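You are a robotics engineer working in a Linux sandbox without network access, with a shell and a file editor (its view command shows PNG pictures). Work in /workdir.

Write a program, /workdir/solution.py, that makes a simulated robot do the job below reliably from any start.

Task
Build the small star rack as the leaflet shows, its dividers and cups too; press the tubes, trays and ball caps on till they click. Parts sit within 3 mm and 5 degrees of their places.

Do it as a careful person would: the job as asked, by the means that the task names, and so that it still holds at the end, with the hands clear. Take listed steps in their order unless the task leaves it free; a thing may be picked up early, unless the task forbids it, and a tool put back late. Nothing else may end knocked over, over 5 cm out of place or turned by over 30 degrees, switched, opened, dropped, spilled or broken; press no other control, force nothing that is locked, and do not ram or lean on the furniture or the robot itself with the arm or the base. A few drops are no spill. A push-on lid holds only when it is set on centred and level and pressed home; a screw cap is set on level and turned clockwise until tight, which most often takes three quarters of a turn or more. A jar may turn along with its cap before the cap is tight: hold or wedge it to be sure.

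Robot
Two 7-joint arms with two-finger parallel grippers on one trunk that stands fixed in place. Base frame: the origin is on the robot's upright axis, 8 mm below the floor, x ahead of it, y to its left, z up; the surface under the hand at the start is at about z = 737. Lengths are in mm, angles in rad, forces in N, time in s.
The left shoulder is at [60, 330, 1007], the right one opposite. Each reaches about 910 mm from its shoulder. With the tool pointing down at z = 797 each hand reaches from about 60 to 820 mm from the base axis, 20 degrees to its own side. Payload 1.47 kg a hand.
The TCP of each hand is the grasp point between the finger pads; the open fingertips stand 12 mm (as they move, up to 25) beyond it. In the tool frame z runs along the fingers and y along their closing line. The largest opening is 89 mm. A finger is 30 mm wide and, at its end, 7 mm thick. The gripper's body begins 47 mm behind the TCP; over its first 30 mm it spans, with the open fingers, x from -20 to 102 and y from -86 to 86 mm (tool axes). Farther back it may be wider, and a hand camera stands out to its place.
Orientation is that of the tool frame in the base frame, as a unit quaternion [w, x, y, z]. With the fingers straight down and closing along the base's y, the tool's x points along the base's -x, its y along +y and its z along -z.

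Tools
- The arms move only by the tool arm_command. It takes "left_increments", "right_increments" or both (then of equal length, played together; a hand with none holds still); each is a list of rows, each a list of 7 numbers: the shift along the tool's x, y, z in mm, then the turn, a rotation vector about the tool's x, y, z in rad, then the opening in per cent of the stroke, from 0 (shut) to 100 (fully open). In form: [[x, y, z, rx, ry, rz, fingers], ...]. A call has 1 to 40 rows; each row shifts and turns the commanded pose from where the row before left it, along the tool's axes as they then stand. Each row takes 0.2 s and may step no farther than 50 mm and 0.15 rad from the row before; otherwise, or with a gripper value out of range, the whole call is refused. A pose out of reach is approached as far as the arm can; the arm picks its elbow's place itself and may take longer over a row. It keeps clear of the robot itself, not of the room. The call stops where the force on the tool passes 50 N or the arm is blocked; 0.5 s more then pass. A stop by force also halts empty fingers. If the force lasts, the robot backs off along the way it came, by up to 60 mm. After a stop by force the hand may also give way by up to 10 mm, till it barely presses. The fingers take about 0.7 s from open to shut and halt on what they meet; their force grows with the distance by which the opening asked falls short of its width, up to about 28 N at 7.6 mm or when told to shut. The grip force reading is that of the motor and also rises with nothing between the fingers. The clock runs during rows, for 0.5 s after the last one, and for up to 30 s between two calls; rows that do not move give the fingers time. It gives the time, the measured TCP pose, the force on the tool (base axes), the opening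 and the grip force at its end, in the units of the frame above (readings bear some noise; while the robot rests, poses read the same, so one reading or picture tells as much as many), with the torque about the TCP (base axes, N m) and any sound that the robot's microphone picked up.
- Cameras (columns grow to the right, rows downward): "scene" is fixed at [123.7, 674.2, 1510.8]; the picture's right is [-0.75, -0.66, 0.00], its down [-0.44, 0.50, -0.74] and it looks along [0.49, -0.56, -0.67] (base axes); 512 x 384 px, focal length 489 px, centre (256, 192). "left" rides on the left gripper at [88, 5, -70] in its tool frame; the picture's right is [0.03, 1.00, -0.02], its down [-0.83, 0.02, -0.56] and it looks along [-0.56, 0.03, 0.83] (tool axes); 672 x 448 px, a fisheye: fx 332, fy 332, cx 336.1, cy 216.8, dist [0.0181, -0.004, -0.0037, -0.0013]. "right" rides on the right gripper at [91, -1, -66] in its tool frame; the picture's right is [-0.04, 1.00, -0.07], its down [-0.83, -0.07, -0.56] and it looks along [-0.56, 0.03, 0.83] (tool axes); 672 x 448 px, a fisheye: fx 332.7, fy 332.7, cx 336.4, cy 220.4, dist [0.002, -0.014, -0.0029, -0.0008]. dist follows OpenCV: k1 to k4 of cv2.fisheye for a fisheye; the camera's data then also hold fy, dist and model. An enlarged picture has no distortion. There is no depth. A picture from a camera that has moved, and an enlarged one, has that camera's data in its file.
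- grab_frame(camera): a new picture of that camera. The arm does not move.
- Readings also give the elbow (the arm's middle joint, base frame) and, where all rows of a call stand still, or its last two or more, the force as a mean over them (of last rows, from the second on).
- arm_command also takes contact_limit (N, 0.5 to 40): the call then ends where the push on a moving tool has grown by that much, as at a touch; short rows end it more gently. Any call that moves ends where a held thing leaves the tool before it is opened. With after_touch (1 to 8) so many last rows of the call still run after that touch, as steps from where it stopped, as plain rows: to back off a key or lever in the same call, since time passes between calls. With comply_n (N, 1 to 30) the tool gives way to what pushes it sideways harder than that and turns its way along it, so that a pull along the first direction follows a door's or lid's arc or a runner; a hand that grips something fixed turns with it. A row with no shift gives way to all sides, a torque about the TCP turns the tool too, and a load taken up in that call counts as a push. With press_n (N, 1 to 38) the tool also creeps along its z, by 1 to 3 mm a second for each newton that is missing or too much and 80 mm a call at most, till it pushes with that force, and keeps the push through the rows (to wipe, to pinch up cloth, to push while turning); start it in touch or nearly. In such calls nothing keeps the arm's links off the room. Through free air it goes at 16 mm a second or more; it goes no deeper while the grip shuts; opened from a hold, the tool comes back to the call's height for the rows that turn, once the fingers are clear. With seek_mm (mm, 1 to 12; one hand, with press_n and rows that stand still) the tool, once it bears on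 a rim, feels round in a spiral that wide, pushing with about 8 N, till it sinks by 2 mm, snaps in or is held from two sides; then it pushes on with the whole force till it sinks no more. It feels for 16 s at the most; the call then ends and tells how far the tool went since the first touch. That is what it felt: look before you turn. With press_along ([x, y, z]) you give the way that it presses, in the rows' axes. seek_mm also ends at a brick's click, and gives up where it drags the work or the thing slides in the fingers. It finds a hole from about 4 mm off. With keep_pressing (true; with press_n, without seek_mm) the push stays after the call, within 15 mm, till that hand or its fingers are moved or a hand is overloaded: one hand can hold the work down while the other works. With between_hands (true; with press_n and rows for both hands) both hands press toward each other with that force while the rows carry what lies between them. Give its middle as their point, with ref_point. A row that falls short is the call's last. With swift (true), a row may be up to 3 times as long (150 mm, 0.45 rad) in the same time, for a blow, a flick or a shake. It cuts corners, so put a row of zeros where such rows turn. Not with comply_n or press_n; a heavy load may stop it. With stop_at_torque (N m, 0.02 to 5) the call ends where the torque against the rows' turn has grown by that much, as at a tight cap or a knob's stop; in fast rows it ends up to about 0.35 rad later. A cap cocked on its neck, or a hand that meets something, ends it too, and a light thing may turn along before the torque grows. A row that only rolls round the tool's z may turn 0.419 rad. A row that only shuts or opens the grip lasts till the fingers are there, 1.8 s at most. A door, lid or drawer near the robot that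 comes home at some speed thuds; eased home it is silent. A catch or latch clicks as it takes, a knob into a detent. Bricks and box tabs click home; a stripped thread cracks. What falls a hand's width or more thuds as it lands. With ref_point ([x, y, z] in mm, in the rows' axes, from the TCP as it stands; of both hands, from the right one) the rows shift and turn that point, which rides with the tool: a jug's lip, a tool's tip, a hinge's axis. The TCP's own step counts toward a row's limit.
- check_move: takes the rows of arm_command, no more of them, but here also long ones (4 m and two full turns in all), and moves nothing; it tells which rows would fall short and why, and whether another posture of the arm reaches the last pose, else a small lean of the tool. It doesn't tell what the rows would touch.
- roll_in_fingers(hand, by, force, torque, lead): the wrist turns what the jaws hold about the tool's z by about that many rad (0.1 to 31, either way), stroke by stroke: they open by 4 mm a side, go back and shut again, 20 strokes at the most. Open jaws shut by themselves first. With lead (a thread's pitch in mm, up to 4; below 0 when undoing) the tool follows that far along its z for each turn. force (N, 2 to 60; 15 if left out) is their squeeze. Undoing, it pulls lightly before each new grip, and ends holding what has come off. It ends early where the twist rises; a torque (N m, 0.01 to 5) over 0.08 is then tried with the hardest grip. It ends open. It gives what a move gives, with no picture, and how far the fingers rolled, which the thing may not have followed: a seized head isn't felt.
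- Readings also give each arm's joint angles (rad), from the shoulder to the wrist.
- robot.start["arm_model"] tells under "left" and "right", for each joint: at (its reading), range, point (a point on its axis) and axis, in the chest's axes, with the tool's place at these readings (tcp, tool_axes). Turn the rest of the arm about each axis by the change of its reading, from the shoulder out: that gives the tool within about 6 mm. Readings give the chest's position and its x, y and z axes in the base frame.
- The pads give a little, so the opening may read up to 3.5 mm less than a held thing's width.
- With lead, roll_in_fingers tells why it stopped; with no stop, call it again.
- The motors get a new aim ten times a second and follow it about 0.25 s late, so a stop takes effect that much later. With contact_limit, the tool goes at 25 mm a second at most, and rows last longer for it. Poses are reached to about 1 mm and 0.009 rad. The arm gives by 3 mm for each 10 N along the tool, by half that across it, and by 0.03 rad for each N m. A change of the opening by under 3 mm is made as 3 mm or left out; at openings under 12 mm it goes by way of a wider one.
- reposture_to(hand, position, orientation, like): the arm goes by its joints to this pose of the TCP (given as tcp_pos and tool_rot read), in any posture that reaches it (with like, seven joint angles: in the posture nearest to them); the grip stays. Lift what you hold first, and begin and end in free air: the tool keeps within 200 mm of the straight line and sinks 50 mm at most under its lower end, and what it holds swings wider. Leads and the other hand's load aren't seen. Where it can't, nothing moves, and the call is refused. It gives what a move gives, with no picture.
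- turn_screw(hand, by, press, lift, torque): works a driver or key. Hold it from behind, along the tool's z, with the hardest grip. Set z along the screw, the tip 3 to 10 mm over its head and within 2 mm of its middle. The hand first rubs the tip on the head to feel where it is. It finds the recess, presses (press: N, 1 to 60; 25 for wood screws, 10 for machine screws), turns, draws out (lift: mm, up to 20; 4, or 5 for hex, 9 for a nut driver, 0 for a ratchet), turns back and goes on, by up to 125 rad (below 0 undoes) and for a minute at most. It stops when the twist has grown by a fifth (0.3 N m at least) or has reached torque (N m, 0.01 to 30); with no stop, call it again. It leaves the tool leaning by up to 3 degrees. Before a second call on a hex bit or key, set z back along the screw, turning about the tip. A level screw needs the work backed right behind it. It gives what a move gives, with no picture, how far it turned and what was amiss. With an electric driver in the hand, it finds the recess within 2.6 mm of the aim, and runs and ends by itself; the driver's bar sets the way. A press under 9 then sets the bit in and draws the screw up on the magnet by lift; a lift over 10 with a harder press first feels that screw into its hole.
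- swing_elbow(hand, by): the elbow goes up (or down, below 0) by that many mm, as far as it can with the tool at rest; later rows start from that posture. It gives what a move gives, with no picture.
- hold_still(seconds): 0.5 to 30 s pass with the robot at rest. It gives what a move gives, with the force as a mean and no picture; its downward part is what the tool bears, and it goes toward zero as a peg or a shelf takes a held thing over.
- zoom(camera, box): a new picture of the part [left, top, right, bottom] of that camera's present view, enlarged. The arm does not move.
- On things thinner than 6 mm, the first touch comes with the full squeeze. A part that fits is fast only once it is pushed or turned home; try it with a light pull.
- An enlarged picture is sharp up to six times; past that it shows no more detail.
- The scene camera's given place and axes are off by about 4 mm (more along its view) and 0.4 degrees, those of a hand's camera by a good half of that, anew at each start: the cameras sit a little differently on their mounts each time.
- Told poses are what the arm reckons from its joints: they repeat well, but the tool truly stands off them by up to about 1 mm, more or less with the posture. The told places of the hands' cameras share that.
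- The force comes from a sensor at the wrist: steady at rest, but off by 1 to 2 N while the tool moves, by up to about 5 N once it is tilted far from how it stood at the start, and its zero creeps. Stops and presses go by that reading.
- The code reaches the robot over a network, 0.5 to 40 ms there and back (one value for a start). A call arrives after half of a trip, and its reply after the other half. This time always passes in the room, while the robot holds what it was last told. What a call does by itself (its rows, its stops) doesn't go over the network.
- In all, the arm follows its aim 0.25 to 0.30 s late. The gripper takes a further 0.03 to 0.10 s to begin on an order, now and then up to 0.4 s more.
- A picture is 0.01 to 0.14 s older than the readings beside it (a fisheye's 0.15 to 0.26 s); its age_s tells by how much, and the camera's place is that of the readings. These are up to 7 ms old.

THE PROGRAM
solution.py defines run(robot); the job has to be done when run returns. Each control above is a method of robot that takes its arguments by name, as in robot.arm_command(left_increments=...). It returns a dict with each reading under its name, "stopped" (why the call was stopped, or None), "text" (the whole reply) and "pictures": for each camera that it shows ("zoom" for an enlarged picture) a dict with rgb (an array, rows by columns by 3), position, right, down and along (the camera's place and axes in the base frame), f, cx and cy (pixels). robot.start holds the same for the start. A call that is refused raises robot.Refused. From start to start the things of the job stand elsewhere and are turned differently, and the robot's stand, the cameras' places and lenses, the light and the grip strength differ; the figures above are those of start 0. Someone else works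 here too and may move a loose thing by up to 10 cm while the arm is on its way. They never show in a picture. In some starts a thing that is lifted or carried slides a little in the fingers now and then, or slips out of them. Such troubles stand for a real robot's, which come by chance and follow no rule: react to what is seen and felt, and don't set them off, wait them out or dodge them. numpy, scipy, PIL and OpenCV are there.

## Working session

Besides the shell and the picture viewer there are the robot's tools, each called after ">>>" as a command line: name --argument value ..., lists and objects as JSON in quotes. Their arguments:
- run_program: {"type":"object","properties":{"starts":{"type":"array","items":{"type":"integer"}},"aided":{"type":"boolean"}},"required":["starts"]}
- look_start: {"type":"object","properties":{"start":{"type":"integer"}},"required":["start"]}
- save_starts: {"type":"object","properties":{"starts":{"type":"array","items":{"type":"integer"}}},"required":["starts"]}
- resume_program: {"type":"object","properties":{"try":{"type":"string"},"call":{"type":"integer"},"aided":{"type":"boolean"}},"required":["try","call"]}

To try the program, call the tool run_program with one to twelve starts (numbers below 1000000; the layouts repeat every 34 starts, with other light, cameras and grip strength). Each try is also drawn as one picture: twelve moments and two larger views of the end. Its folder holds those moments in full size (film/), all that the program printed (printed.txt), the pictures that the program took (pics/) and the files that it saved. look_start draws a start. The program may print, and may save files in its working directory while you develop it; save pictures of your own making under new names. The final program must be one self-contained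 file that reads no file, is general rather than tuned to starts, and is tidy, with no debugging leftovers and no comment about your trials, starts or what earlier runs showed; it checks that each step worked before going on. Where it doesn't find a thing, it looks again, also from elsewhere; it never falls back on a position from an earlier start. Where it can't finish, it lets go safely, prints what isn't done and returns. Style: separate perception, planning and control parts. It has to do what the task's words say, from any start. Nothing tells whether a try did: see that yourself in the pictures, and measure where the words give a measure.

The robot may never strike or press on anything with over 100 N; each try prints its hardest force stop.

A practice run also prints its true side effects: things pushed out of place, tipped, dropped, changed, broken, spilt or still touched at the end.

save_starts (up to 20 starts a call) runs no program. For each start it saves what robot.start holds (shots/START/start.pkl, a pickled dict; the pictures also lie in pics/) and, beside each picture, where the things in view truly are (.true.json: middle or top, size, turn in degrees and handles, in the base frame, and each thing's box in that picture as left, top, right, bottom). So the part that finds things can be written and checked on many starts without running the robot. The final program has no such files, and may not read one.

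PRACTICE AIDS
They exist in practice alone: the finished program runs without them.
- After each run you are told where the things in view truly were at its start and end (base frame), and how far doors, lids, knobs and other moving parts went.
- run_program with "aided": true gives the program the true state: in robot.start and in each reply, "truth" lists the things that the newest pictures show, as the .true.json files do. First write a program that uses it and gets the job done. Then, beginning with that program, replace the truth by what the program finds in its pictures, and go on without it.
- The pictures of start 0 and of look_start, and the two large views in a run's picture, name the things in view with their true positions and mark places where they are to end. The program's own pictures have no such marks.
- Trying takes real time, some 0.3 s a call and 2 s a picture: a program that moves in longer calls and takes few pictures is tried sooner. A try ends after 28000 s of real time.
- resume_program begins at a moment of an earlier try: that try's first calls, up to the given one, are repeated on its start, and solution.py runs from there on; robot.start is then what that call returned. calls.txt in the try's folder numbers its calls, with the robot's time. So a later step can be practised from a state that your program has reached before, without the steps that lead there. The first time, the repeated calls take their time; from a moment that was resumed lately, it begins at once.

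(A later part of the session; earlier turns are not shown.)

```bash
cd /workdir && W=135 ./lg 34 79 825 1100 | grep -v "settle\|register\|STEP" | awk '!(/rack f/ && ++n>3)' | head -130
```

```text
 831.6 #599 refit purple divider f116 True s0.87 [373 -15 733.7] tilt 104 moved [0.3 -1.1 -0.6] r[-0.1 0 0.2]
 831.6 #599 pick? purple divider [355 -17 729.] None
 831.6 #599 pick? purple divider [355 -17 729.] right grasp 0 w29 lean 0 slant -0.00 cost 3.1
 833.9 #603 refit purple divider f117 True s0.76 [372.2 -14.1 732.8] tilt 104 moved [-0.7 0.8 -0.8] r[-0.1 0 -0.2]
 833.9 #603 pick? purple divider [354 -16 728.] right grasp 0 w29 lean 45 slant -0.00 cost 6.0
 837.7 #607 refit purple divider f118 True s0.90 [372.3 -14.1 732.9] tilt 104 moved [0.1 0.1 0.1] r[0 0.1 0.1]
 837.7 #607 pick? purple divider [354 -16 728.] right grasp 0 w29 lean 45 slant -0.00 cost 5.8
 843.3 #609 feel r 5.0 left 2.1 off [0.1 0.5 2.1] r[0 0 -0.2] F [-0.1 -0.3 1.7]
 846.8 #611 RECOVER the purple divider is not in the right hand
 856.0 #615 find f119 purple divider [350 -5 739.] t0 missing {}
 856.0 #615 pick? purple divider [350 -5 739.] right grasp 3 w3 lean 0 slant -0.01 cost 0.6
 861.4 #619 refit purple divider f120 True s0.78 [352.1 -4.5 720.8] tilt 0 moved [1.9 0.7 0.5] r[0.1 -0.4 -0.1]
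 861.4 #619 pick? purple divider [352 -4 740.] right grasp 3 w3 lean 0 slant 0.00 cost 0.4
 866.6 #621 feel r 5.0 left 0.0 off [0.8 0.2 -0.2] r[-0.2 -0.2 -0.1] F [-0.3 -0.3 0.5]
 869.0 #623 feel r 5 left 0.0 off [0.7 -0.1 -0.5] r[-0.2 -0.2 -0.1] F [-0.2 -0.5 0.5]
 871.5 #625 held divider f121 s0.90 n191 moved [-3.2 0.1 -12.4] r[0.1 4.6 0.1]
 871.5 #625 SEAT
 876.4 #628 rack f122 True s0.89 moved [3.7 0.3 -1.5] r[-0.1 0.1 0.] tilt 0.08
 876.4 #629 held divider f123 s0.72 n517 moved [-3.4 -0.1 -12.8] r[0.3 0.1 0.2]
 878.0 #631 rack f124 True s0.87 moved [0.4 0.2 0.4] r[0.1 0 -0.] tilt 0.01
 878.0 #632 held divider f125 s0.69 n521 moved [0.3 0 -0.8] r[-0.1 0.1 0.1]
 885.7 #637 feel r 4.0 left 14.3 off [0.1 0.2 14.3] r[0 0 -0.2] F [-0.1 0 1.3]
 887.6 #639 rack f126 True s0.88 moved [0.1 -0.2 -0.2] r[0 0 -0.] tilt 0.06
 887.6 #640 held divider f127 s0.70 n521 moved [-0.2 0 0.5] r[-0.1 0 -0.1]
 895.4 #648 feel r 4.0 left 32.4 off [0 -0.2 32.4] r[0 -0.3 0.1] F [-0.5 -0.1 1.6]
 896.8 #651 held divider f129 s0.70 n520 moved [0.1 0 -0.1] r[0 0 -0.]
 904.4 #659 feel r 4.0 left 33.1 off [-0.4 -0.1 33.1] r[0 0.1 0.1] F [0 -0.2 1.3]
 905.8 #662 held divider f131 s0.68 n521 moved [-0.1 0 -0.1] r[-0.1 0 -0.1]
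 913.8 #670 feel r 4.0 left 28.6 off [-0.1 0 28.6] r[-0.1 0.1 0.1] F [0.2 0 0.7]
 915.4 #673 held divider f133 s0.72 n519 moved [0.1 0 -0.] r[0 0 0.1]
 921.0 #678 feel r 4.0 left 29.1 off [0 -0.4 29.1] r[0 -0.1 -0.2] F [-0.2 -0.9 0.7]
 922.6 #681 held divider f135 s0.70 n520 moved [-0.1 0 0.] r[0 0 -0.1]
 930.4 #686 feel r 4.0 left 14.1 off [-0.4 -0.2 14.1] r[0 0 0.5] F [-0.1 -0.3 1.]
 932.3 #689 held divider f137 s0.72 n521 moved [0 -0.2 0.] r[0.4 0 0.2]
 937.5 #694 feel r 4.0 left 32.4 off [0 0 32.4] r[-0.1 -0.5 -0.2] F [-0.2 -0.3 1.3]
 938.9 #697 held divider f139 s0.73 n519 moved [0 -0.1 -0.1] r[0.2 0 0.1]
 946.4 #705 feel r 4.0 left 32.8 off [0.7 0.6 32.8] r[0.1 0.2 0.] F [0 -0.1 0.9]
 947.8 #708 held divider f141 s0.69 n521 moved [0 0.2 0.] r[-0.6 0 -0.2]
 957.8 #716 feel r 4.0 left 13.9 off [0 0 13.9] r[0 0 0.2] F [-0.1 -0.2 1.2]
 959.8 #717 RECOVER the purple divider does not go into its place
 959.8 #717 SET_DOWN
 963.6 #720 held divider f142 s0.85 n195 moved [0.2 0 0.5] r[0.4 -0.3 -0.]
 968.3 #722 feel r 4.0 left 8.5 off [1.6 0.2 8.3] r[0 0.1 0.3] F [0 -0.2 1.1]
 968.3 #722 RECOVER the purple divider met something on its way down
 971.7 #724 SET_DOWN
 973.3 #726 held divider f143 s0.85 n195 moved [0.1 -0.1 0.7] r[0.3 -0.5 0.]
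 978.0 #728 feel r 4.0 left 8.2 off [1.3 -0.4 8.1] r[-0.1 0 -0.2] F [-0.2 -0.2 0.9]
 978.0 #728 RECOVER the purple divider met something on its way down
 980.3 #729 SET_DOWN
 982.0 #731 held divider f144 s0.83 n195 moved [0.3 -0.1 0.3] r[0.3 -0.6 0.]
 986.7 #733 feel r 4.0 left 8.1 off [1 0.3 8.] r[0 0.1 0.3] F [-0.2 -0.3 1.1]
 986.7 #733 RECOVER the purple divider met something on its way down
 989.1 #734 SET_DOWN
 990.7 #736 held divider f145 s0.85 n194 moved [0.3 -0.1 -0.] r[0.3 -0.6 0.]
 995.4 #738 feel r 4.0 left 8.1 off [1.2 -0.1 8.] r[0 0.1 0.3] F [-0.4 -0.4 0.5]
 995.4 #738 RECOVER the purple divider met something on its way down
 998.8 #740 SET_DOWN
1000.4 #742 held divider f146 s0.84 n194 moved [0.3 -0.1 -0.1] r[0.4 -0.6 0.]
1005.0 #744 feel r 4.0 left 8.0 off [0.4 -0.5 8.] r[0 0.1 -0.4] F [0 -0.1 0.9]
1005.0 #744 RECOVER the purple divider met something on its way down
1007.4 #745 SET_DOWN
1009.1 #747 held divider f147 s0.84 n194 moved [0.1 -0.1 0.2] r[0.3 -0.6 0.]
1013.8 #749 feel r 4.0 left 8.0 off [1.1 0.1 7.9] r[0 -0.2 0.] F [-0.4 0.1 0.6]
1017.1 #751 pick? purple divider [583 -308 760.] right grasp 3 w3 lean 0 slant -0.00 cost 0.0
1018.4 #754 refit purple divider f148 True s0.92 [583.3 -309 740.8] tilt 0 moved [-0.2 -0.5 -0.4] r[0.1 -0.2 0.]
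1018.4 #754 pick? purple divider [583 -309 760.] right grasp 3 w3 lean 0 slant -0.00 cost 0.0
1022.9 #756 feel r 5.0 left 0.0 off [0.5 0.1 -0.4] r[-0.1 0 0.] F [-0.2 -0.1 0.8]
1025.2 #758 feel r 5 left 0.0 off [0.8 -0.2 -0.4] r[-0.1 0 0.] F [-0.2 -0.1 0.3]
1026.8 #759 STOP stopped in row 7 (right hand): the held thing left the tool; the commanded pose is now the measured one
1026.8 #759 RECOVER the purple divider is not in the right hand
1029.4 #762 find f149 purple divider [595 -286 730.] t90 missing {}
1034.3 #766 refit purple divider f150 True s0.93 [604.4 -270 730.2] tilt 90 moved [0 -0.4 -0.1] r[0 0 -0.]
1034.3 #766 pick? purple divider [595 -286 730.] None
1034.3 #766 pick? purple divider [595 -286 730.] right grasp 0 w30 lean 0 slant -0.00 cost 2.1
1038.3 #770 refit purple divider f151 True s0.90 [604.7 -270.3 730.2] tilt 90 moved [0.3 -0.3 0.] r[0.2 0.3 0.]
1038.3 #770 pick? purple divider [595 -287 730.] right grasp 0 w30 lean 0 slant -0.00 cost 2.0
1043.9 #772 feel r 5.0 left 0.0 off [-0.6 0 -0.1] r[0 -0.1 0.3] F [-0.5 -0.3 1.1]
1045.1 #773 feel r 3.0 left 5.0 off [-0.6 0 4.9] r[0 -0.1 0.3] F [-0.4 -0.1 1.]
1046.1 #774 STOP stopped in row 1 (right hand): the force on the tool passed its limit at 50 N (the readings are from after the stop); 
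1047.3 #775 RECOVER the purple divider is not in the right hand
1053.2 #779 find f152 purple divider [604 -270 730.] t90 missing {}
1056.4 #783 refit purple divider f153 True s0.92 [616 -255.8 730.6] tilt 90 moved [0.6 -0.8 0.2] r[0 0.1 -0.1]
1056.4 #783 pick? purple divider [605 -271 731.] None
1056.4 #783 pick? purple divider [605 -271 731.] right grasp 0 w30 lean 0 slant 0.00 cost 2.1
1060.2 #787 refit purple divider f154 True s0.89 [616.3 -256.2 730.6] tilt 90 moved [0.3 -0.4 0.] r[0.1 0.2 -0.]
1060.2 #787 pick? purple divider [605 -272 731.] right grasp 0 w30 lean 0 slant 0.00 cost 2.1
1065.8 #789 feel r 5.0 left 0.0 off [0.5 -0.5 -0.1] r[0 0 -0.1] F [-0.5 0.1 1.8]
1066.9 #790 feel r 3.0 left 5.0 off [0.4 -0.5 4.9] r[-0.1 0 -0.1] F [-0.3 -0.2 1.2]
1069.9 #792 RECOVER the purple divider is not in the right hand
1075.6 #796 find f155 purple divider [617 -258 730.] t90 missing {}
1078.7 #800 refit purple divider f156 True s0.92 [625.8 -241.6 730.5] tilt 90 moved [0.2 -0.8 0.2] r[0 0 -0.]
1078.7 #800 pick? purple divider [617 -258 731.] None
1078.7 #800 pick? purple divider [617 -258 731.] right grasp 0 w30 lean 0 slant 0.00 cost 2.2
1084.1 #804 refit purple divider f157 True s0.94 [625.7 -241.3 730.7] tilt 90 moved [0 0.3 0.2] r[0 -0.2 0.1]
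1084.1 #804 pick? purple divider [617 -258 731.] right grasp 0 w30 lean 0 slant 0.00 cost 2.1
1089.8 #806 feel r 5.0 left 0.0 off [0.3 0.2 0.1] r[-0.1 -0.2 -0.] F [-0.3 0 1.5]
1090.9 #807 feel r 3.0 left 5.0 off [0.1 0.1 5.] r[-0.1 -0.2 -0.] F [-0.6 -0.3 1.4]
1093.2 #809 feel r 5 left 0.0 off [0.2 -0.1 -0.4] r[-0.1 -0.2 -0.] F [-0.6 -0.1 0.2]
1095.4 #810 STOP stopped in row 9 (right hand): the held thing left the tool; the commanded pose is now the measured one
1095.4 #810 RECOVER the purple divider is not in the right hand
1098.6 #813 find f158 purple divider [620 -221 730.] t89 missing {}
```

```bash
cd /workdir && ls && wc -l src/*
```

```text
__pycache__
dev
lg
lr
mk
mkres
mock
mont.py
pics
runs
shots
solution.py
src
st
start0
sup
tmp
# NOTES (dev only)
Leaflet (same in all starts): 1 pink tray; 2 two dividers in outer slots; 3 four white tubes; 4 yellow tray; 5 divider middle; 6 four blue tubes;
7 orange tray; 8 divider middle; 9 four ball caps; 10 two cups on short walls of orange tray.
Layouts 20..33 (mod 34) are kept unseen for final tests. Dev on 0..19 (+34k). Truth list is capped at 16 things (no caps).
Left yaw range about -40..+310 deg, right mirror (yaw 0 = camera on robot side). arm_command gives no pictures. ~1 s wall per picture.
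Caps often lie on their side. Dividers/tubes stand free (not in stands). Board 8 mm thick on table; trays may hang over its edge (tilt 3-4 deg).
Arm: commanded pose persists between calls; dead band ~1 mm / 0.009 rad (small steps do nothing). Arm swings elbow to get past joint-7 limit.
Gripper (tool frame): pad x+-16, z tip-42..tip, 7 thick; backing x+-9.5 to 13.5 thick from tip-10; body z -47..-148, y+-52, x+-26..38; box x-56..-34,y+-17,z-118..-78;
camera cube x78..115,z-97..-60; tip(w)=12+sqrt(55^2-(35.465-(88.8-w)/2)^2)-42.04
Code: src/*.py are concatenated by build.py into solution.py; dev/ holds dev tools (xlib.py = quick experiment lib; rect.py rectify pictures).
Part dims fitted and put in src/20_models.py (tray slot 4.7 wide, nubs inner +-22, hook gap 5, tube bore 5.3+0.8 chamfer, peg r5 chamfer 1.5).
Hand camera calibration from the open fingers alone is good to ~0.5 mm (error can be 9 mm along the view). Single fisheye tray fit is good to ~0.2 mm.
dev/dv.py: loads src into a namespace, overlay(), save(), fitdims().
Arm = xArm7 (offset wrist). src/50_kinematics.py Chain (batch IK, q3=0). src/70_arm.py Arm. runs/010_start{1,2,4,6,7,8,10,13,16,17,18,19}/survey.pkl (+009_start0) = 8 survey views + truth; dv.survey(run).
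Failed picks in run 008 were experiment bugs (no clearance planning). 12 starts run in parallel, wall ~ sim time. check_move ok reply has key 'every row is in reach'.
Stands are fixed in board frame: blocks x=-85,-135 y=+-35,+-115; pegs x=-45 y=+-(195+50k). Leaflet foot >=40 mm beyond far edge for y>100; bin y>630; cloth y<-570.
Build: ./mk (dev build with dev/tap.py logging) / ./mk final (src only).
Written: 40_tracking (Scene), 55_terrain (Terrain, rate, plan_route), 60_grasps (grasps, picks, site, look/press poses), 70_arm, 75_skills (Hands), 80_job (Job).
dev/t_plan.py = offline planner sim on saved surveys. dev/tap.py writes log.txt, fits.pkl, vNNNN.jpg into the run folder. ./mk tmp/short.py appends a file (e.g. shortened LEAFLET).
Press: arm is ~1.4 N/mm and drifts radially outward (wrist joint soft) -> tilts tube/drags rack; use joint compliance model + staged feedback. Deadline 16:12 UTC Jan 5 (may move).
dev/ed.py: sub(filenum,a,b), put(filenum,defname,newtext). ./mkres RUN START CALL [extra.py] builds a resume program from saved job state (call numbers of '== STEP' lines).
   245 src/10_geometry.py
   207 src/20_models.py
   240 src/30_fitting.py
   225 src/35_finding.py
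   126 src/38_tumbled.py
   205 src/40_tracking.py
   108 src/50_kinematics.py
   193 src/55_terrain.py
   516 src/60_grasps.py
   168 src/70_arm.py
   437 src/75_skills.py
   205 src/80_job.py
  2875 total
```

```bash
cd /workdir && cat src/75_skills*
```

```text
# ======================================================================================
# CONTROL: looking, taking, putting and pressing
# ======================================================================================

# Half the width (mm) of an enlarged picture of each kind, and how far over its seat each first meets the rack.
CLOSE_UP = {"tray": 125, "divider": 75, "tube": 48, "cap": 32, "cup": 55}
ENTRY = {"tray": PEG, "divider": RIM - FLOOR_TOP, "tube": PEG, "cap": PEG, "cup": 16.0}
HOVER = 16.0
# The force (N) under which the chamfers guide each kind in, and where to aim, try after try, if they don't:
# along the pads, where the hand's camera is least sure, and across them.
GUIDING = {"tray": 7.0, "divider": 4.0, "tube": 10.0, "cap": 10.0, "cup": 4.0}
NUDGES = [(0, 0), (0, 0), (1.4, 0), (-1.4, 0), (0, 1), (0, -1), (0, 0), (3, 0), (-3, 0), (0, 0)]
# Where to press each push fit, one spot after the other till it clicks.
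PRESS_SPOTS = {"tray": [(x, y, FLOOR_TOP) for x, y in ((0, 0), (25, 0), (-25, 0), (0, 18), (0, -18))],
               "tube": [Z * TUBE_LENGTH] * 3, "cap": [Z * (BALL_HEIGHT + BALL_RADIUS)] * 3}
TOUCH, PRESS = 4.0, (14.0, 23.0, 31.0, 37.0, 42.0)


class Hands:
    """Both arms at work on a scene; one works while the other rests."""

    def __init__(self, robot, scene):
        self.scene = scene
        self.arms = [Arm(robot, side) for side in ("left", "right")]
        self.hint = scene.board[:3, 3]

    @property
    def loads(self):
        return [arm.load.part for arm in self.arms if arm.load]

    def terrain(self, without=None):
        return Terrain(self.scene.board, self.scene.others(without))

    def other(self, arm):
        return self.arms[arm is self.arms[0]]

    def rest(self, arm):
        if arm.busy:
            arm.follow(plan_route(arm, self.terrain(), arm.rest))
            if abs(arm.joints[2]) > 0.8:
                arm.unwind()
            if not arm.load and arm.asked < STROKE:
                arm.set_opening(STROKE)
            arm.busy = False

    def travel(self, arm, goal, opening=None, alone=True):
        """Brings a hand to a goal; an arm that can't get there, or winds itself up, starts anew from its rest pose."""
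        if alone:
            self.rest(self.other(arm))
        for again in (False, True):
            if again:
                self.rest(arm)
            route = plan_route(arm, self.terrain(), goal, opening)
            if len(route) < 4 or arm.can_follow(route):
                arm.busy = True
                if opening is not None:
                    arm.asked = opening
                arm.follow(route)
                if again or len(route) < 4 or not arm.wound:
                    return
        raise arm.failure(goal, "can't get to where it should go")

    def lift_clear(self, arm, least=0.0):
        """Goes straight up till the fingers, and what they hold, are over everything near them."""
        points = finger_points(round(arm.opening))
        if arm.load:
            points = np.vstack([points, apply(arm.load.held, HULLS[arm.load.part.kind])])
        rise = max(self.terrain().rise_in_transit(apply(arm.aim, points), 6) + 5, least)
        if rise > 1:
            arm.move(shifted(arm.aim, Z * min(rise, 90)), 9)

    def view_of(self, target, distance, way=-Z, spin=None):
        """Brings a camera to where it sees a target, from farther off if there is no room, and gives that arm."""
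        try:
            arm, tool = plan_look(self.arms, self.terrain(), target, distance, way, spin)
        except Trouble:
            if distance > 450:
                raise
            return self.view_of(target, distance + 50, way, spin)
        self.travel(arm, tool, None if arm.load else STROKE)
        return arm

    def survey(self):
        """Looks over the whole table, if need be once more from elsewhere, and finds the board and the parts."""
        spots = [(370, 340), (590, 360), (590, 120), (370, 110), (370, -110), (590, -120), (590, -360), (370, -340)]
        views = [self.view_of(np.array((x, y, BOARD_GUESS)), 360, spin=math.pi).look() for x, y in spots]
        board = find_board(views)
        if board.support < 0.6:
            views += [self.view_of(np.array((1.3 * x - 140, 1.2 * y, BOARD_GUESS)), 300).look() for x, y in spots[::-1]]
            board = find_board(views)
        if board.support < SURE:
            raise Trouble("the board is not to be seen")
        self.scene.board = shifted(board.at, Z * 1.5)
        self.scene.find(views)
        if not self.scene.parts:
            raise Trouble("no part is to be seen")
        self.scene.level_board()
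        self.search(lambda: not self.scene.missing(), views, 6)

    def hidden_share(self, spot, way, parts):
        """How much of the ground round a spot some parts hide from a camera that looks along a way."""
        blockers = Shape()
        for part in parts:
            blockers.add_solids(part.shape, part.at)
        return blockers.hides(spot + grid(steps(24, 12), steps(24, 12), [0]), spot - 300 * way).mean()

    def study(self, colour, spot):
        """Looks at a spot from several sides for a missing part of a colour; gives that part, or None."""
        ways = [-Z] + [unit((math.cos(side), math.sin(side), -1.3)) for side in np.arange(8) * math.pi / 4]
        views = []
        for _ in range(4):
            def cost(way):
                overlap = sum(max(0.9 - angle_between(way, spot - view.eye), 0) for view in views)
                return overlap + self.hidden_share(spot, way, self.scene.parts)

            ways.sort(key=cost)
            views.append(self.view_of(spot, 340 if (colour, "tray") in KIT else 240, ways.pop(0)).look())
        return self.scene.find_tumbled(views, self.loads, colour, spot)

    def lose(self, part):
        """Gives up what is known of a part, and studies its spot afresh."""
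        self.scene.parts.remove(part)
        self.hint = part.middle
        self.study(part.colour, part.middle)

    def search(self, found, views=(), most=12):
        """Looks, each time where least has been seen, till found() holds; tells whether it does."""
        scene, views, studied = self.scene, list(views), []
        for count in range(most):
            if found():
                break
            spot = scene.least_seen(views, self.hint)
            ways = [-Z] + [unit((math.cos(side), math.sin(side), -1.3)) for side in count + np.arange(6)]
            way = min(ways, key=lambda way: self.hidden_share(spot, way, scene.built))
            if scene.built and count == 2:
                spot, way = scene.top_tray.middle, -Z
            try:
                views.append(self.view_of(spot, 330 if count % 3 < 2 else 250, way).look())
            except Trouble:
                views.append(self.view_of((spot + scene.board[:3, 3]) / 2, 380, way).look())
            scene.find(views[-8:], self.loads, spot, (230, 280))
            for colour, place in scene.sightings(views[-1], self.loads):
                wanted = not found() and any(colour == other for other, _ in scene.missing(self.loads))
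                if wanted and len(studied) < 5 and all(length(place - other) > 45 for other in studied):
                    studied.append(place)
                    self.study(colour, place)
        return found()

    def examine(self, arm, part):
        """Fits a loose part from close by, and sees whether its neighbours are still where they were."""
        scene, wide = self.scene, arm.look()
        scene.forget_moved(wide, part)
        if not scene.refit(part, wide if part.kind == "tray" else arm.look(part.middle, CLOSE_UP[part.kind] + 6)):
            scene.parts.remove(part)
            self.hint = part.middle
            for colour, place in scene.sightings(wide, self.loads):
                if colour == part.colour and length((place - part.middle)[:2]) < CLOSE_UP[part.kind] and self.study(colour, place):
                    break
            raise Trouble(f"the {part} does not lie as it seemed to")
        if scene.missing(self.loads):
            scene.find([wide], self.loads, part.middle, (200, 200))

    def lined_up(self, view):
        """A list with the view, shifted so that the top tray stands where it is known to; empty if that tray is not seen."""
        tray = self.scene.top_tray
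        return [view] if register(view.mask(self.scene.others(tray) + self.loads), tray.shape, tray.at) else []

    def side_views(self, arm, target, radius):
        """What the resting arm sees of a target at the rack."""
        view = self.other(arm).look(target, radius)
        view.hand.add_solids(hand_shape(arm.opening, arm.mount), arm.at)
        return self.lined_up(view)

    def look_at_load(self, arm, at_rack=False):
        """Measures how the hand holds its load and, at the rack, where that stands; tells whether the load was seen.

        The hand's own camera sees a divider edge-on, and a cap from the side if it leans, so there the other arm helps."""
        load, part = arm.load, arm.load.part
        if arm.opening < 0.35 * min(load.grasp.width, 3):
            raise Slipped(arm)
        if part.kind == "cap" and arm.opening < 2 * SLEEVE_RADIUS - 3:
            load.lodge(arm.opening)
            return False
        part.at = arm.at @ load.held
        views = [arm.look()] + ([arm.look(part.middle - 8 * Z, CLOSE_UP[part.kind] + 6)] if part.kind in ROUND else [])
        if at_rack:
            self.see_rack(views)
            if part.kind == "divider" or (part.kind == "cap" and arm.at[2, 0] < -0.45):
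                views[1:1] = self.side_views(arm, part.middle - 15 * Z, 100 if part.kind == "divider" else 70)
        fit = fit_held(load, [view.mask(self.scene.parts) for view in views])
        edge_on = part.kind == "divider" and load.grasp.width < SHOULDER and len(views) < 2
        if fit.support > SURE and not edge_on:
            load.held = inverse(views[0].tool) @ fit.at
        part.at = arm.at @ load.held
        return fit.support > SURE

    def grip(self, pick, part, origin):
        """Shuts the fingers on a part."""
        arm = pick.arm
        arm.set_opening(0)
        arm.load = Load(part, pick.grasp, inverse(pick.tool) @ part.at, origin)
        if not pick.grasp.fits(arm.opening):
            slipped = Slipped(arm)
            arm.failures.append(pick.tool)
            arm.set_opening(min(max(pick.grasp.opening, arm.opening + 4), STROKE))
            raise slipped

    def pull_free(self, arm):
        """Lifts a load off gently, as the board would come along with one that is wedged; that is levered out."""
        start, at = arm.aim, arm.aim @ arm.load.held
        for side, force in ((0, 5), (1, 4), (-1, 4), (1, 7.5), (-1, 7.5)):
            pivot = at @ pose(Y * side * 50)
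            tipped = pivot @ pose(axes=turn(X * -side * 11 * DEG)) @ inverse(pivot) @ start
            if not (side and arm.feel(tipped, force)) and not arm.feel(shifted(tipped, Z * 15), force):
                return
            arm.command(arm.line_to(start, 5))
        stuck = arm.failure(start, f"can't get the {arm.load.part} loose")
        self.let_go(arm)
        raise stuck

    def pick_up(self, part, goal, grasps=usual_grasps):
        """Takes a loose part so that it can go to a goal, if there is one, and gives the arm; None if no arm can do that."""
        arm = None
        for _ in range(4):
            terrain = self.terrain(part)
            pick = plan_pick(self.arms, terrain, part, goal, grasps(self.arms, terrain, part))
            if pick is None:
                return None
            fingers = apply(pick.tool, finger_points(round(pick.grasp.opening)))
            over = shifted(pick.tool, Z * max(APPROACH, terrain.top + TUBE_LENGTH + 12 - fingers[:, 2].min()))
            distance, angle = gap_between(pick.arm.aim, over)
            if pick.arm is arm and distance < 14 and angle < 0.3:
                break
            arm = pick.arm
            self.travel(arm, over, pick.grasp.opening)
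            self.examine(arm, part)
        arm = pick.arm
        self.travel(arm, over, pick.grasp.opening)
        self.hint, part.examined, part.studied = part.middle, False, False
        way = [pick.tool @ pose(-Z * 20)] * bool(abs(pick.tool[2, 1]) > 0.15) + [pick.tool]
        if any(arm.feel(tool, TOUCH + 1) > 3.5 for tool in way):
            raise arm.failure(pick.tool, f"met something on its way to the {part}")
        if pick.grasp.by_the_tips and not arm.stopped:
            arm.feel(shifted(pick.tool, -Z * 5), TOUCH - 1, 1.5)
        self.scene.parts.remove(part)
        self.grip(pick, part, part.at)
        self.pull_free(arm)
        self.lift_clear(arm)
        self.look_at_load(arm)
        if part.kind == "cap" and (safer := plan_retreat(arm, self.terrain(), self.scene.board)) is not None:
            self.travel(arm, safer)
        return arm

    def drag(self, part):
        """Slides a part, under shut fingertips, to where it has more room; tells whether there was a way to."""
        plan = plan_drag(self.arms, self.scene, part)
        if plan is None:
            return False
        arm, tool, move = plan
        self.travel(arm, shifted(tool, Z * (TUBE_LENGTH + 12)), 0)
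        if arm.feel(shifted(tool, Z * 5), TOUCH) > 3.5 or not (arm.stopped or arm.feel(shifted(tool, -Z * 6), TOUCH - 1.5, 1.5)):
            raise arm.failure(tool, f"did not come down on the {part}")
        arm.wipe(move, TOUCH)
        self.lift_clear(arm)
        part.at, part.studied = shifted(part.at, move), False
        self.examine(self.view_of(part.middle, 210), part)
        return True

    def shove_rack(self, part):
        """Slides the rack away from a part that lies close to it; tells whether there was a way to."""
        scene, plan = self.scene, plan_shove(self.arms, self.scene, part)
        if plan is None:
            return False
        arm, tool, move = plan
        self.travel(arm, shifted(tool, Z * TUBE_LENGTH), SHOVING_OPENING)
        if arm.feel(tool, TOUCH) > 3.5:
            raise arm.failure(tool, "met something on its way to the rack")
        left = arm.feel(shifted(tool, move + RUN_UP * unit(move)), 3 * TOUCH)
        scene.move_rack(shifted(scene.rack, max(length(move) - left, 0) * unit(move)))
        arm.move(shifted(arm.aim, -2 * RUN_UP * unit(move)))
        self.lift_clear(arm)
        part.examined = part.studied = False
        self.see_rack([self.view_of(scene.top_tray.middle, 280).look()])
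        return True

    def hand_over(self, giver, goal):
        """Has the other hand take a load in such a way that it can go to a goal, and gives that arm."""
        taker, load = self.other(giver), giver.load
        tool, pick = plan_hand_over(giver, taker, self.terrain(), goal)
        self.rest(giver)
        self.travel(taker, pick.tool @ pose(-Z * STAND_OFF), pick.grasp.opening + 6)
        self.travel(giver, tool @ pose(-Z * STAND_OFF), alone=False)
        giver.move(tool)
        before = tool @ load.held
        self.look_at_load(giver)
        pick.tool = load.part.at @ inverse(before) @ pick.tool
        try:
            taker.move(pick.tool @ pose(-Z * APPROACH))
            if taker.feel(pick.tool, TOUCH) > 3.5:
                raise taker.failure(pick.tool, f"met something on its way to the {load.part}")
            self.grip(pick, load.part, load.origin)
            giver.load = None
            giver.set_opening(load.grasp.opening)
        finally:
            for arm in (giver, taker):
                if not arm.load:
                    arm.move(arm.aim @ pose(-Z * STAND_OFF))
        self.rest(giver)
        return taker

    def carry_over(self, arm, goal, height):
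        """Brings the load to a height over a goal."""
        tool = plan_put(arm, self.terrain(), goal)
        if tool is None:
            raise Trouble(f"the {arm.load.part} can't be put down as it is held")
        self.travel(arm, shifted(tool, Z * height))

    def tool_for(self, arm, goal):
        """The tool pose nearest to the present one that puts the load at a goal."""
        load = arm.load
        return nearest_like(load.part.kind, goal, arm.aim @ load.held) @ inverse(load.held)

    def let_go(self, arm):
        """Opens the fingers and rises; the load is then part of the scene again."""
        load, arm.load = arm.load, None
        load.part.at = self.scene.come_to_rest(load.part.kind, arm.at @ load.held)
        self.scene.parts.append(load.part)
        arm.set_opening(load.grasp.opening)
        self.lift_clear(arm)

    def set_down(self, arm, goal):
        """Puts the load down on the board."""
        self.carry_over(arm, goal, TUBE_LENGTH + 14)
        self.look_at_load(arm)
        tool = self.tool_for(arm, goal)
        arm.move(shifted(tool, Z * (TUBE_LENGTH + 8)))
        self.hint = goal[:3, 3]
        if arm.feel(shifted(tool, Z * 5), TOUCH) > 8:
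            raise Trouble(f"the {arm.load.part} met something on its way down")
        if not arm.stopped:
            arm.feel(shifted(tool, -Z * 5), TOUCH - 1.5, 1.5)
        self.let_go(arm)

    def abandon_load(self, arm):
        """Lowers a load, if there is one, till it rests on something, and lets go."""
        if arm.load:
            lowest = apply(arm.aim @ arm.load.held, HULLS[arm.load.part.kind])[:, 2].min()
            arm.busy = True
            arm.feel(shifted(arm.aim, Z * (self.scene.board[2, 3] - BOARD_THICKNESS - lowest)), TOUCH)
            self.let_go(arm)

    def see_rack(self, views, without=None):
        """Fits the rack in some views; if it is not there, looks for it."""
        if not self.scene.fit_rack(views, self.loads, without):
            for way in (-Z, (0, 0.6, -1), (0, -0.6, -1)):
                if self.scene.find_rack(self.view_of(self.scene.top_tray.middle, 280, way).look()):
                    break
            raise RackMoved("the rack is not where it was")

    def enter(self, arm, tool, slack):
        """Lowers the load from over its seat toward a tool pose, and tells whether it got there but for some slack."""
        kind, clicks = arm.load.part.kind, arm.clicks
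        arm.settle(shifted(tool, Z * (ENTRY[kind] + 2.5)))
        arm.feel(shifted(tool, Z * (2.5 if kind == "cap" else -1)), GUIDING[kind], 1.5)
        if arm.clicks > clicks and arm.stopped:
            arm.feel(shifted(tool, -Z), TOUCH, 1.5)
        return arm.clicks > clicks or arm.at[2, 3] - tool[2, 3] < slack

    def seat(self, arm, seat):
        """Lowers the load into its seat in the rack, and lets go."""
        scene, part, clicks = self.scene, arm.load.part, arm.clicks
        height = ENTRY[part.kind] + HOVER
        self.carry_over(arm, scene.rack @ seat, height)
        for count, nudge in enumerate(NUDGES):
            if not self.look_at_load(arm, True):
                raise Trouble(f"the {part} is askew in the hand")
            tool = self.tool_for(arm, scene.rack @ seat)
            tool = shifted(tool, nudge @ unit(tool[:3, :2].T * (1, 1, 0)))
            distance, angle = gap_between(arm.aim, shifted(tool, Z * height))
            if distance > 8 or angle > 0.09:
                self.carry_over(arm, scene.rack @ seat, height)
            elif self.enter(arm, tool, SEATED + (2.7 if part.kind == "tube" and count else 0.5)):
                break
            else:
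                arm.move(shifted(arm.aim, Z * (tool[2, 3] + height - arm.aim[2, 3])), 6)
        else:
            raise Trouble(f"the {part} does not go into its place")
        part.home = arm.clicks > clicks
        if part.kind in ROUND and not part.home:
            if not self.look_at_load(arm) or offset_between(part.kind, scene.rack @ seat, part.at) > 12:
                raise Trouble(f"the {part} has moved in the hand")
        part.seat = seat if part.kind in ROUND else inverse(scene.rack) @ nearest_like(part.kind, scene.rack @ seat, part.at)
        self.let_go(arm)
        scene.move_rack(scene.rack)

    def check_seated(self, part):
        """Looks whether a part sits at its seat; if in doubt, from more sides. One that does not is loose again."""
        arm = max(self.arms, key=lambda arm: arm.busy)
        scene, views = self.scene, [arm.look()]
        self.see_rack(views, None if part.kind == "tray" else part)
        if part.kind != "tray":
            views += self.side_views(arm, part.middle, 100)
        if scene.is_seated(part, views):
            return
        ways = [side * scene.rack[:3, 0] - 1.3 * Z for side in (1, -1)]
        if not scene.is_seated(part, [view for way in ways for view in self.lined_up(self.view_of(part.middle, 220, way).look())]):
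            self.lose(part)
            raise Trouble(f"the {part} did not stay in its place")

    def press(self, part, spot):
        """Presses a spot of a part down with shut fingertips, and tells whether there was a click."""
        arm, tool = plan_press(self.arms, self.terrain(), apply(part.at, spot))
        self.travel(arm, shifted(tool, Z * 15), 0)
        before, clicks = apply(part.at, spot), arm.clicks
        self.see_rack([arm.look()])
        tool = shifted(tool, apply(part.at, spot) - before)
        arm.move(shifted(tool, Z * 9), 5)
        idle = arm.force
        if arm.feel(shifted(tool, -Z * 6), TOUCH - 1, 2.0):
            arm.bear_down(PRESS, idle)
        arm.move(shifted(tool, Z * 15), 6)
        return arm.clicks > clicks

    def finish(self, part):
        """Presses a seated part home where it is a push fit; without a click to tell that it is there, it is looked at."""
        for spot in PRESS_SPOTS.get(part.kind, []):
            part.home = self.press(part, spot)
            if part.home:
                return
            self.check_seated(part)
        if part.kind in PRESS_SPOTS:
            print(f"A {part} was pressed and looks to be in its place, but no click was heard.")
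        else:
            self.check_seated(part)
        part.home = True
```

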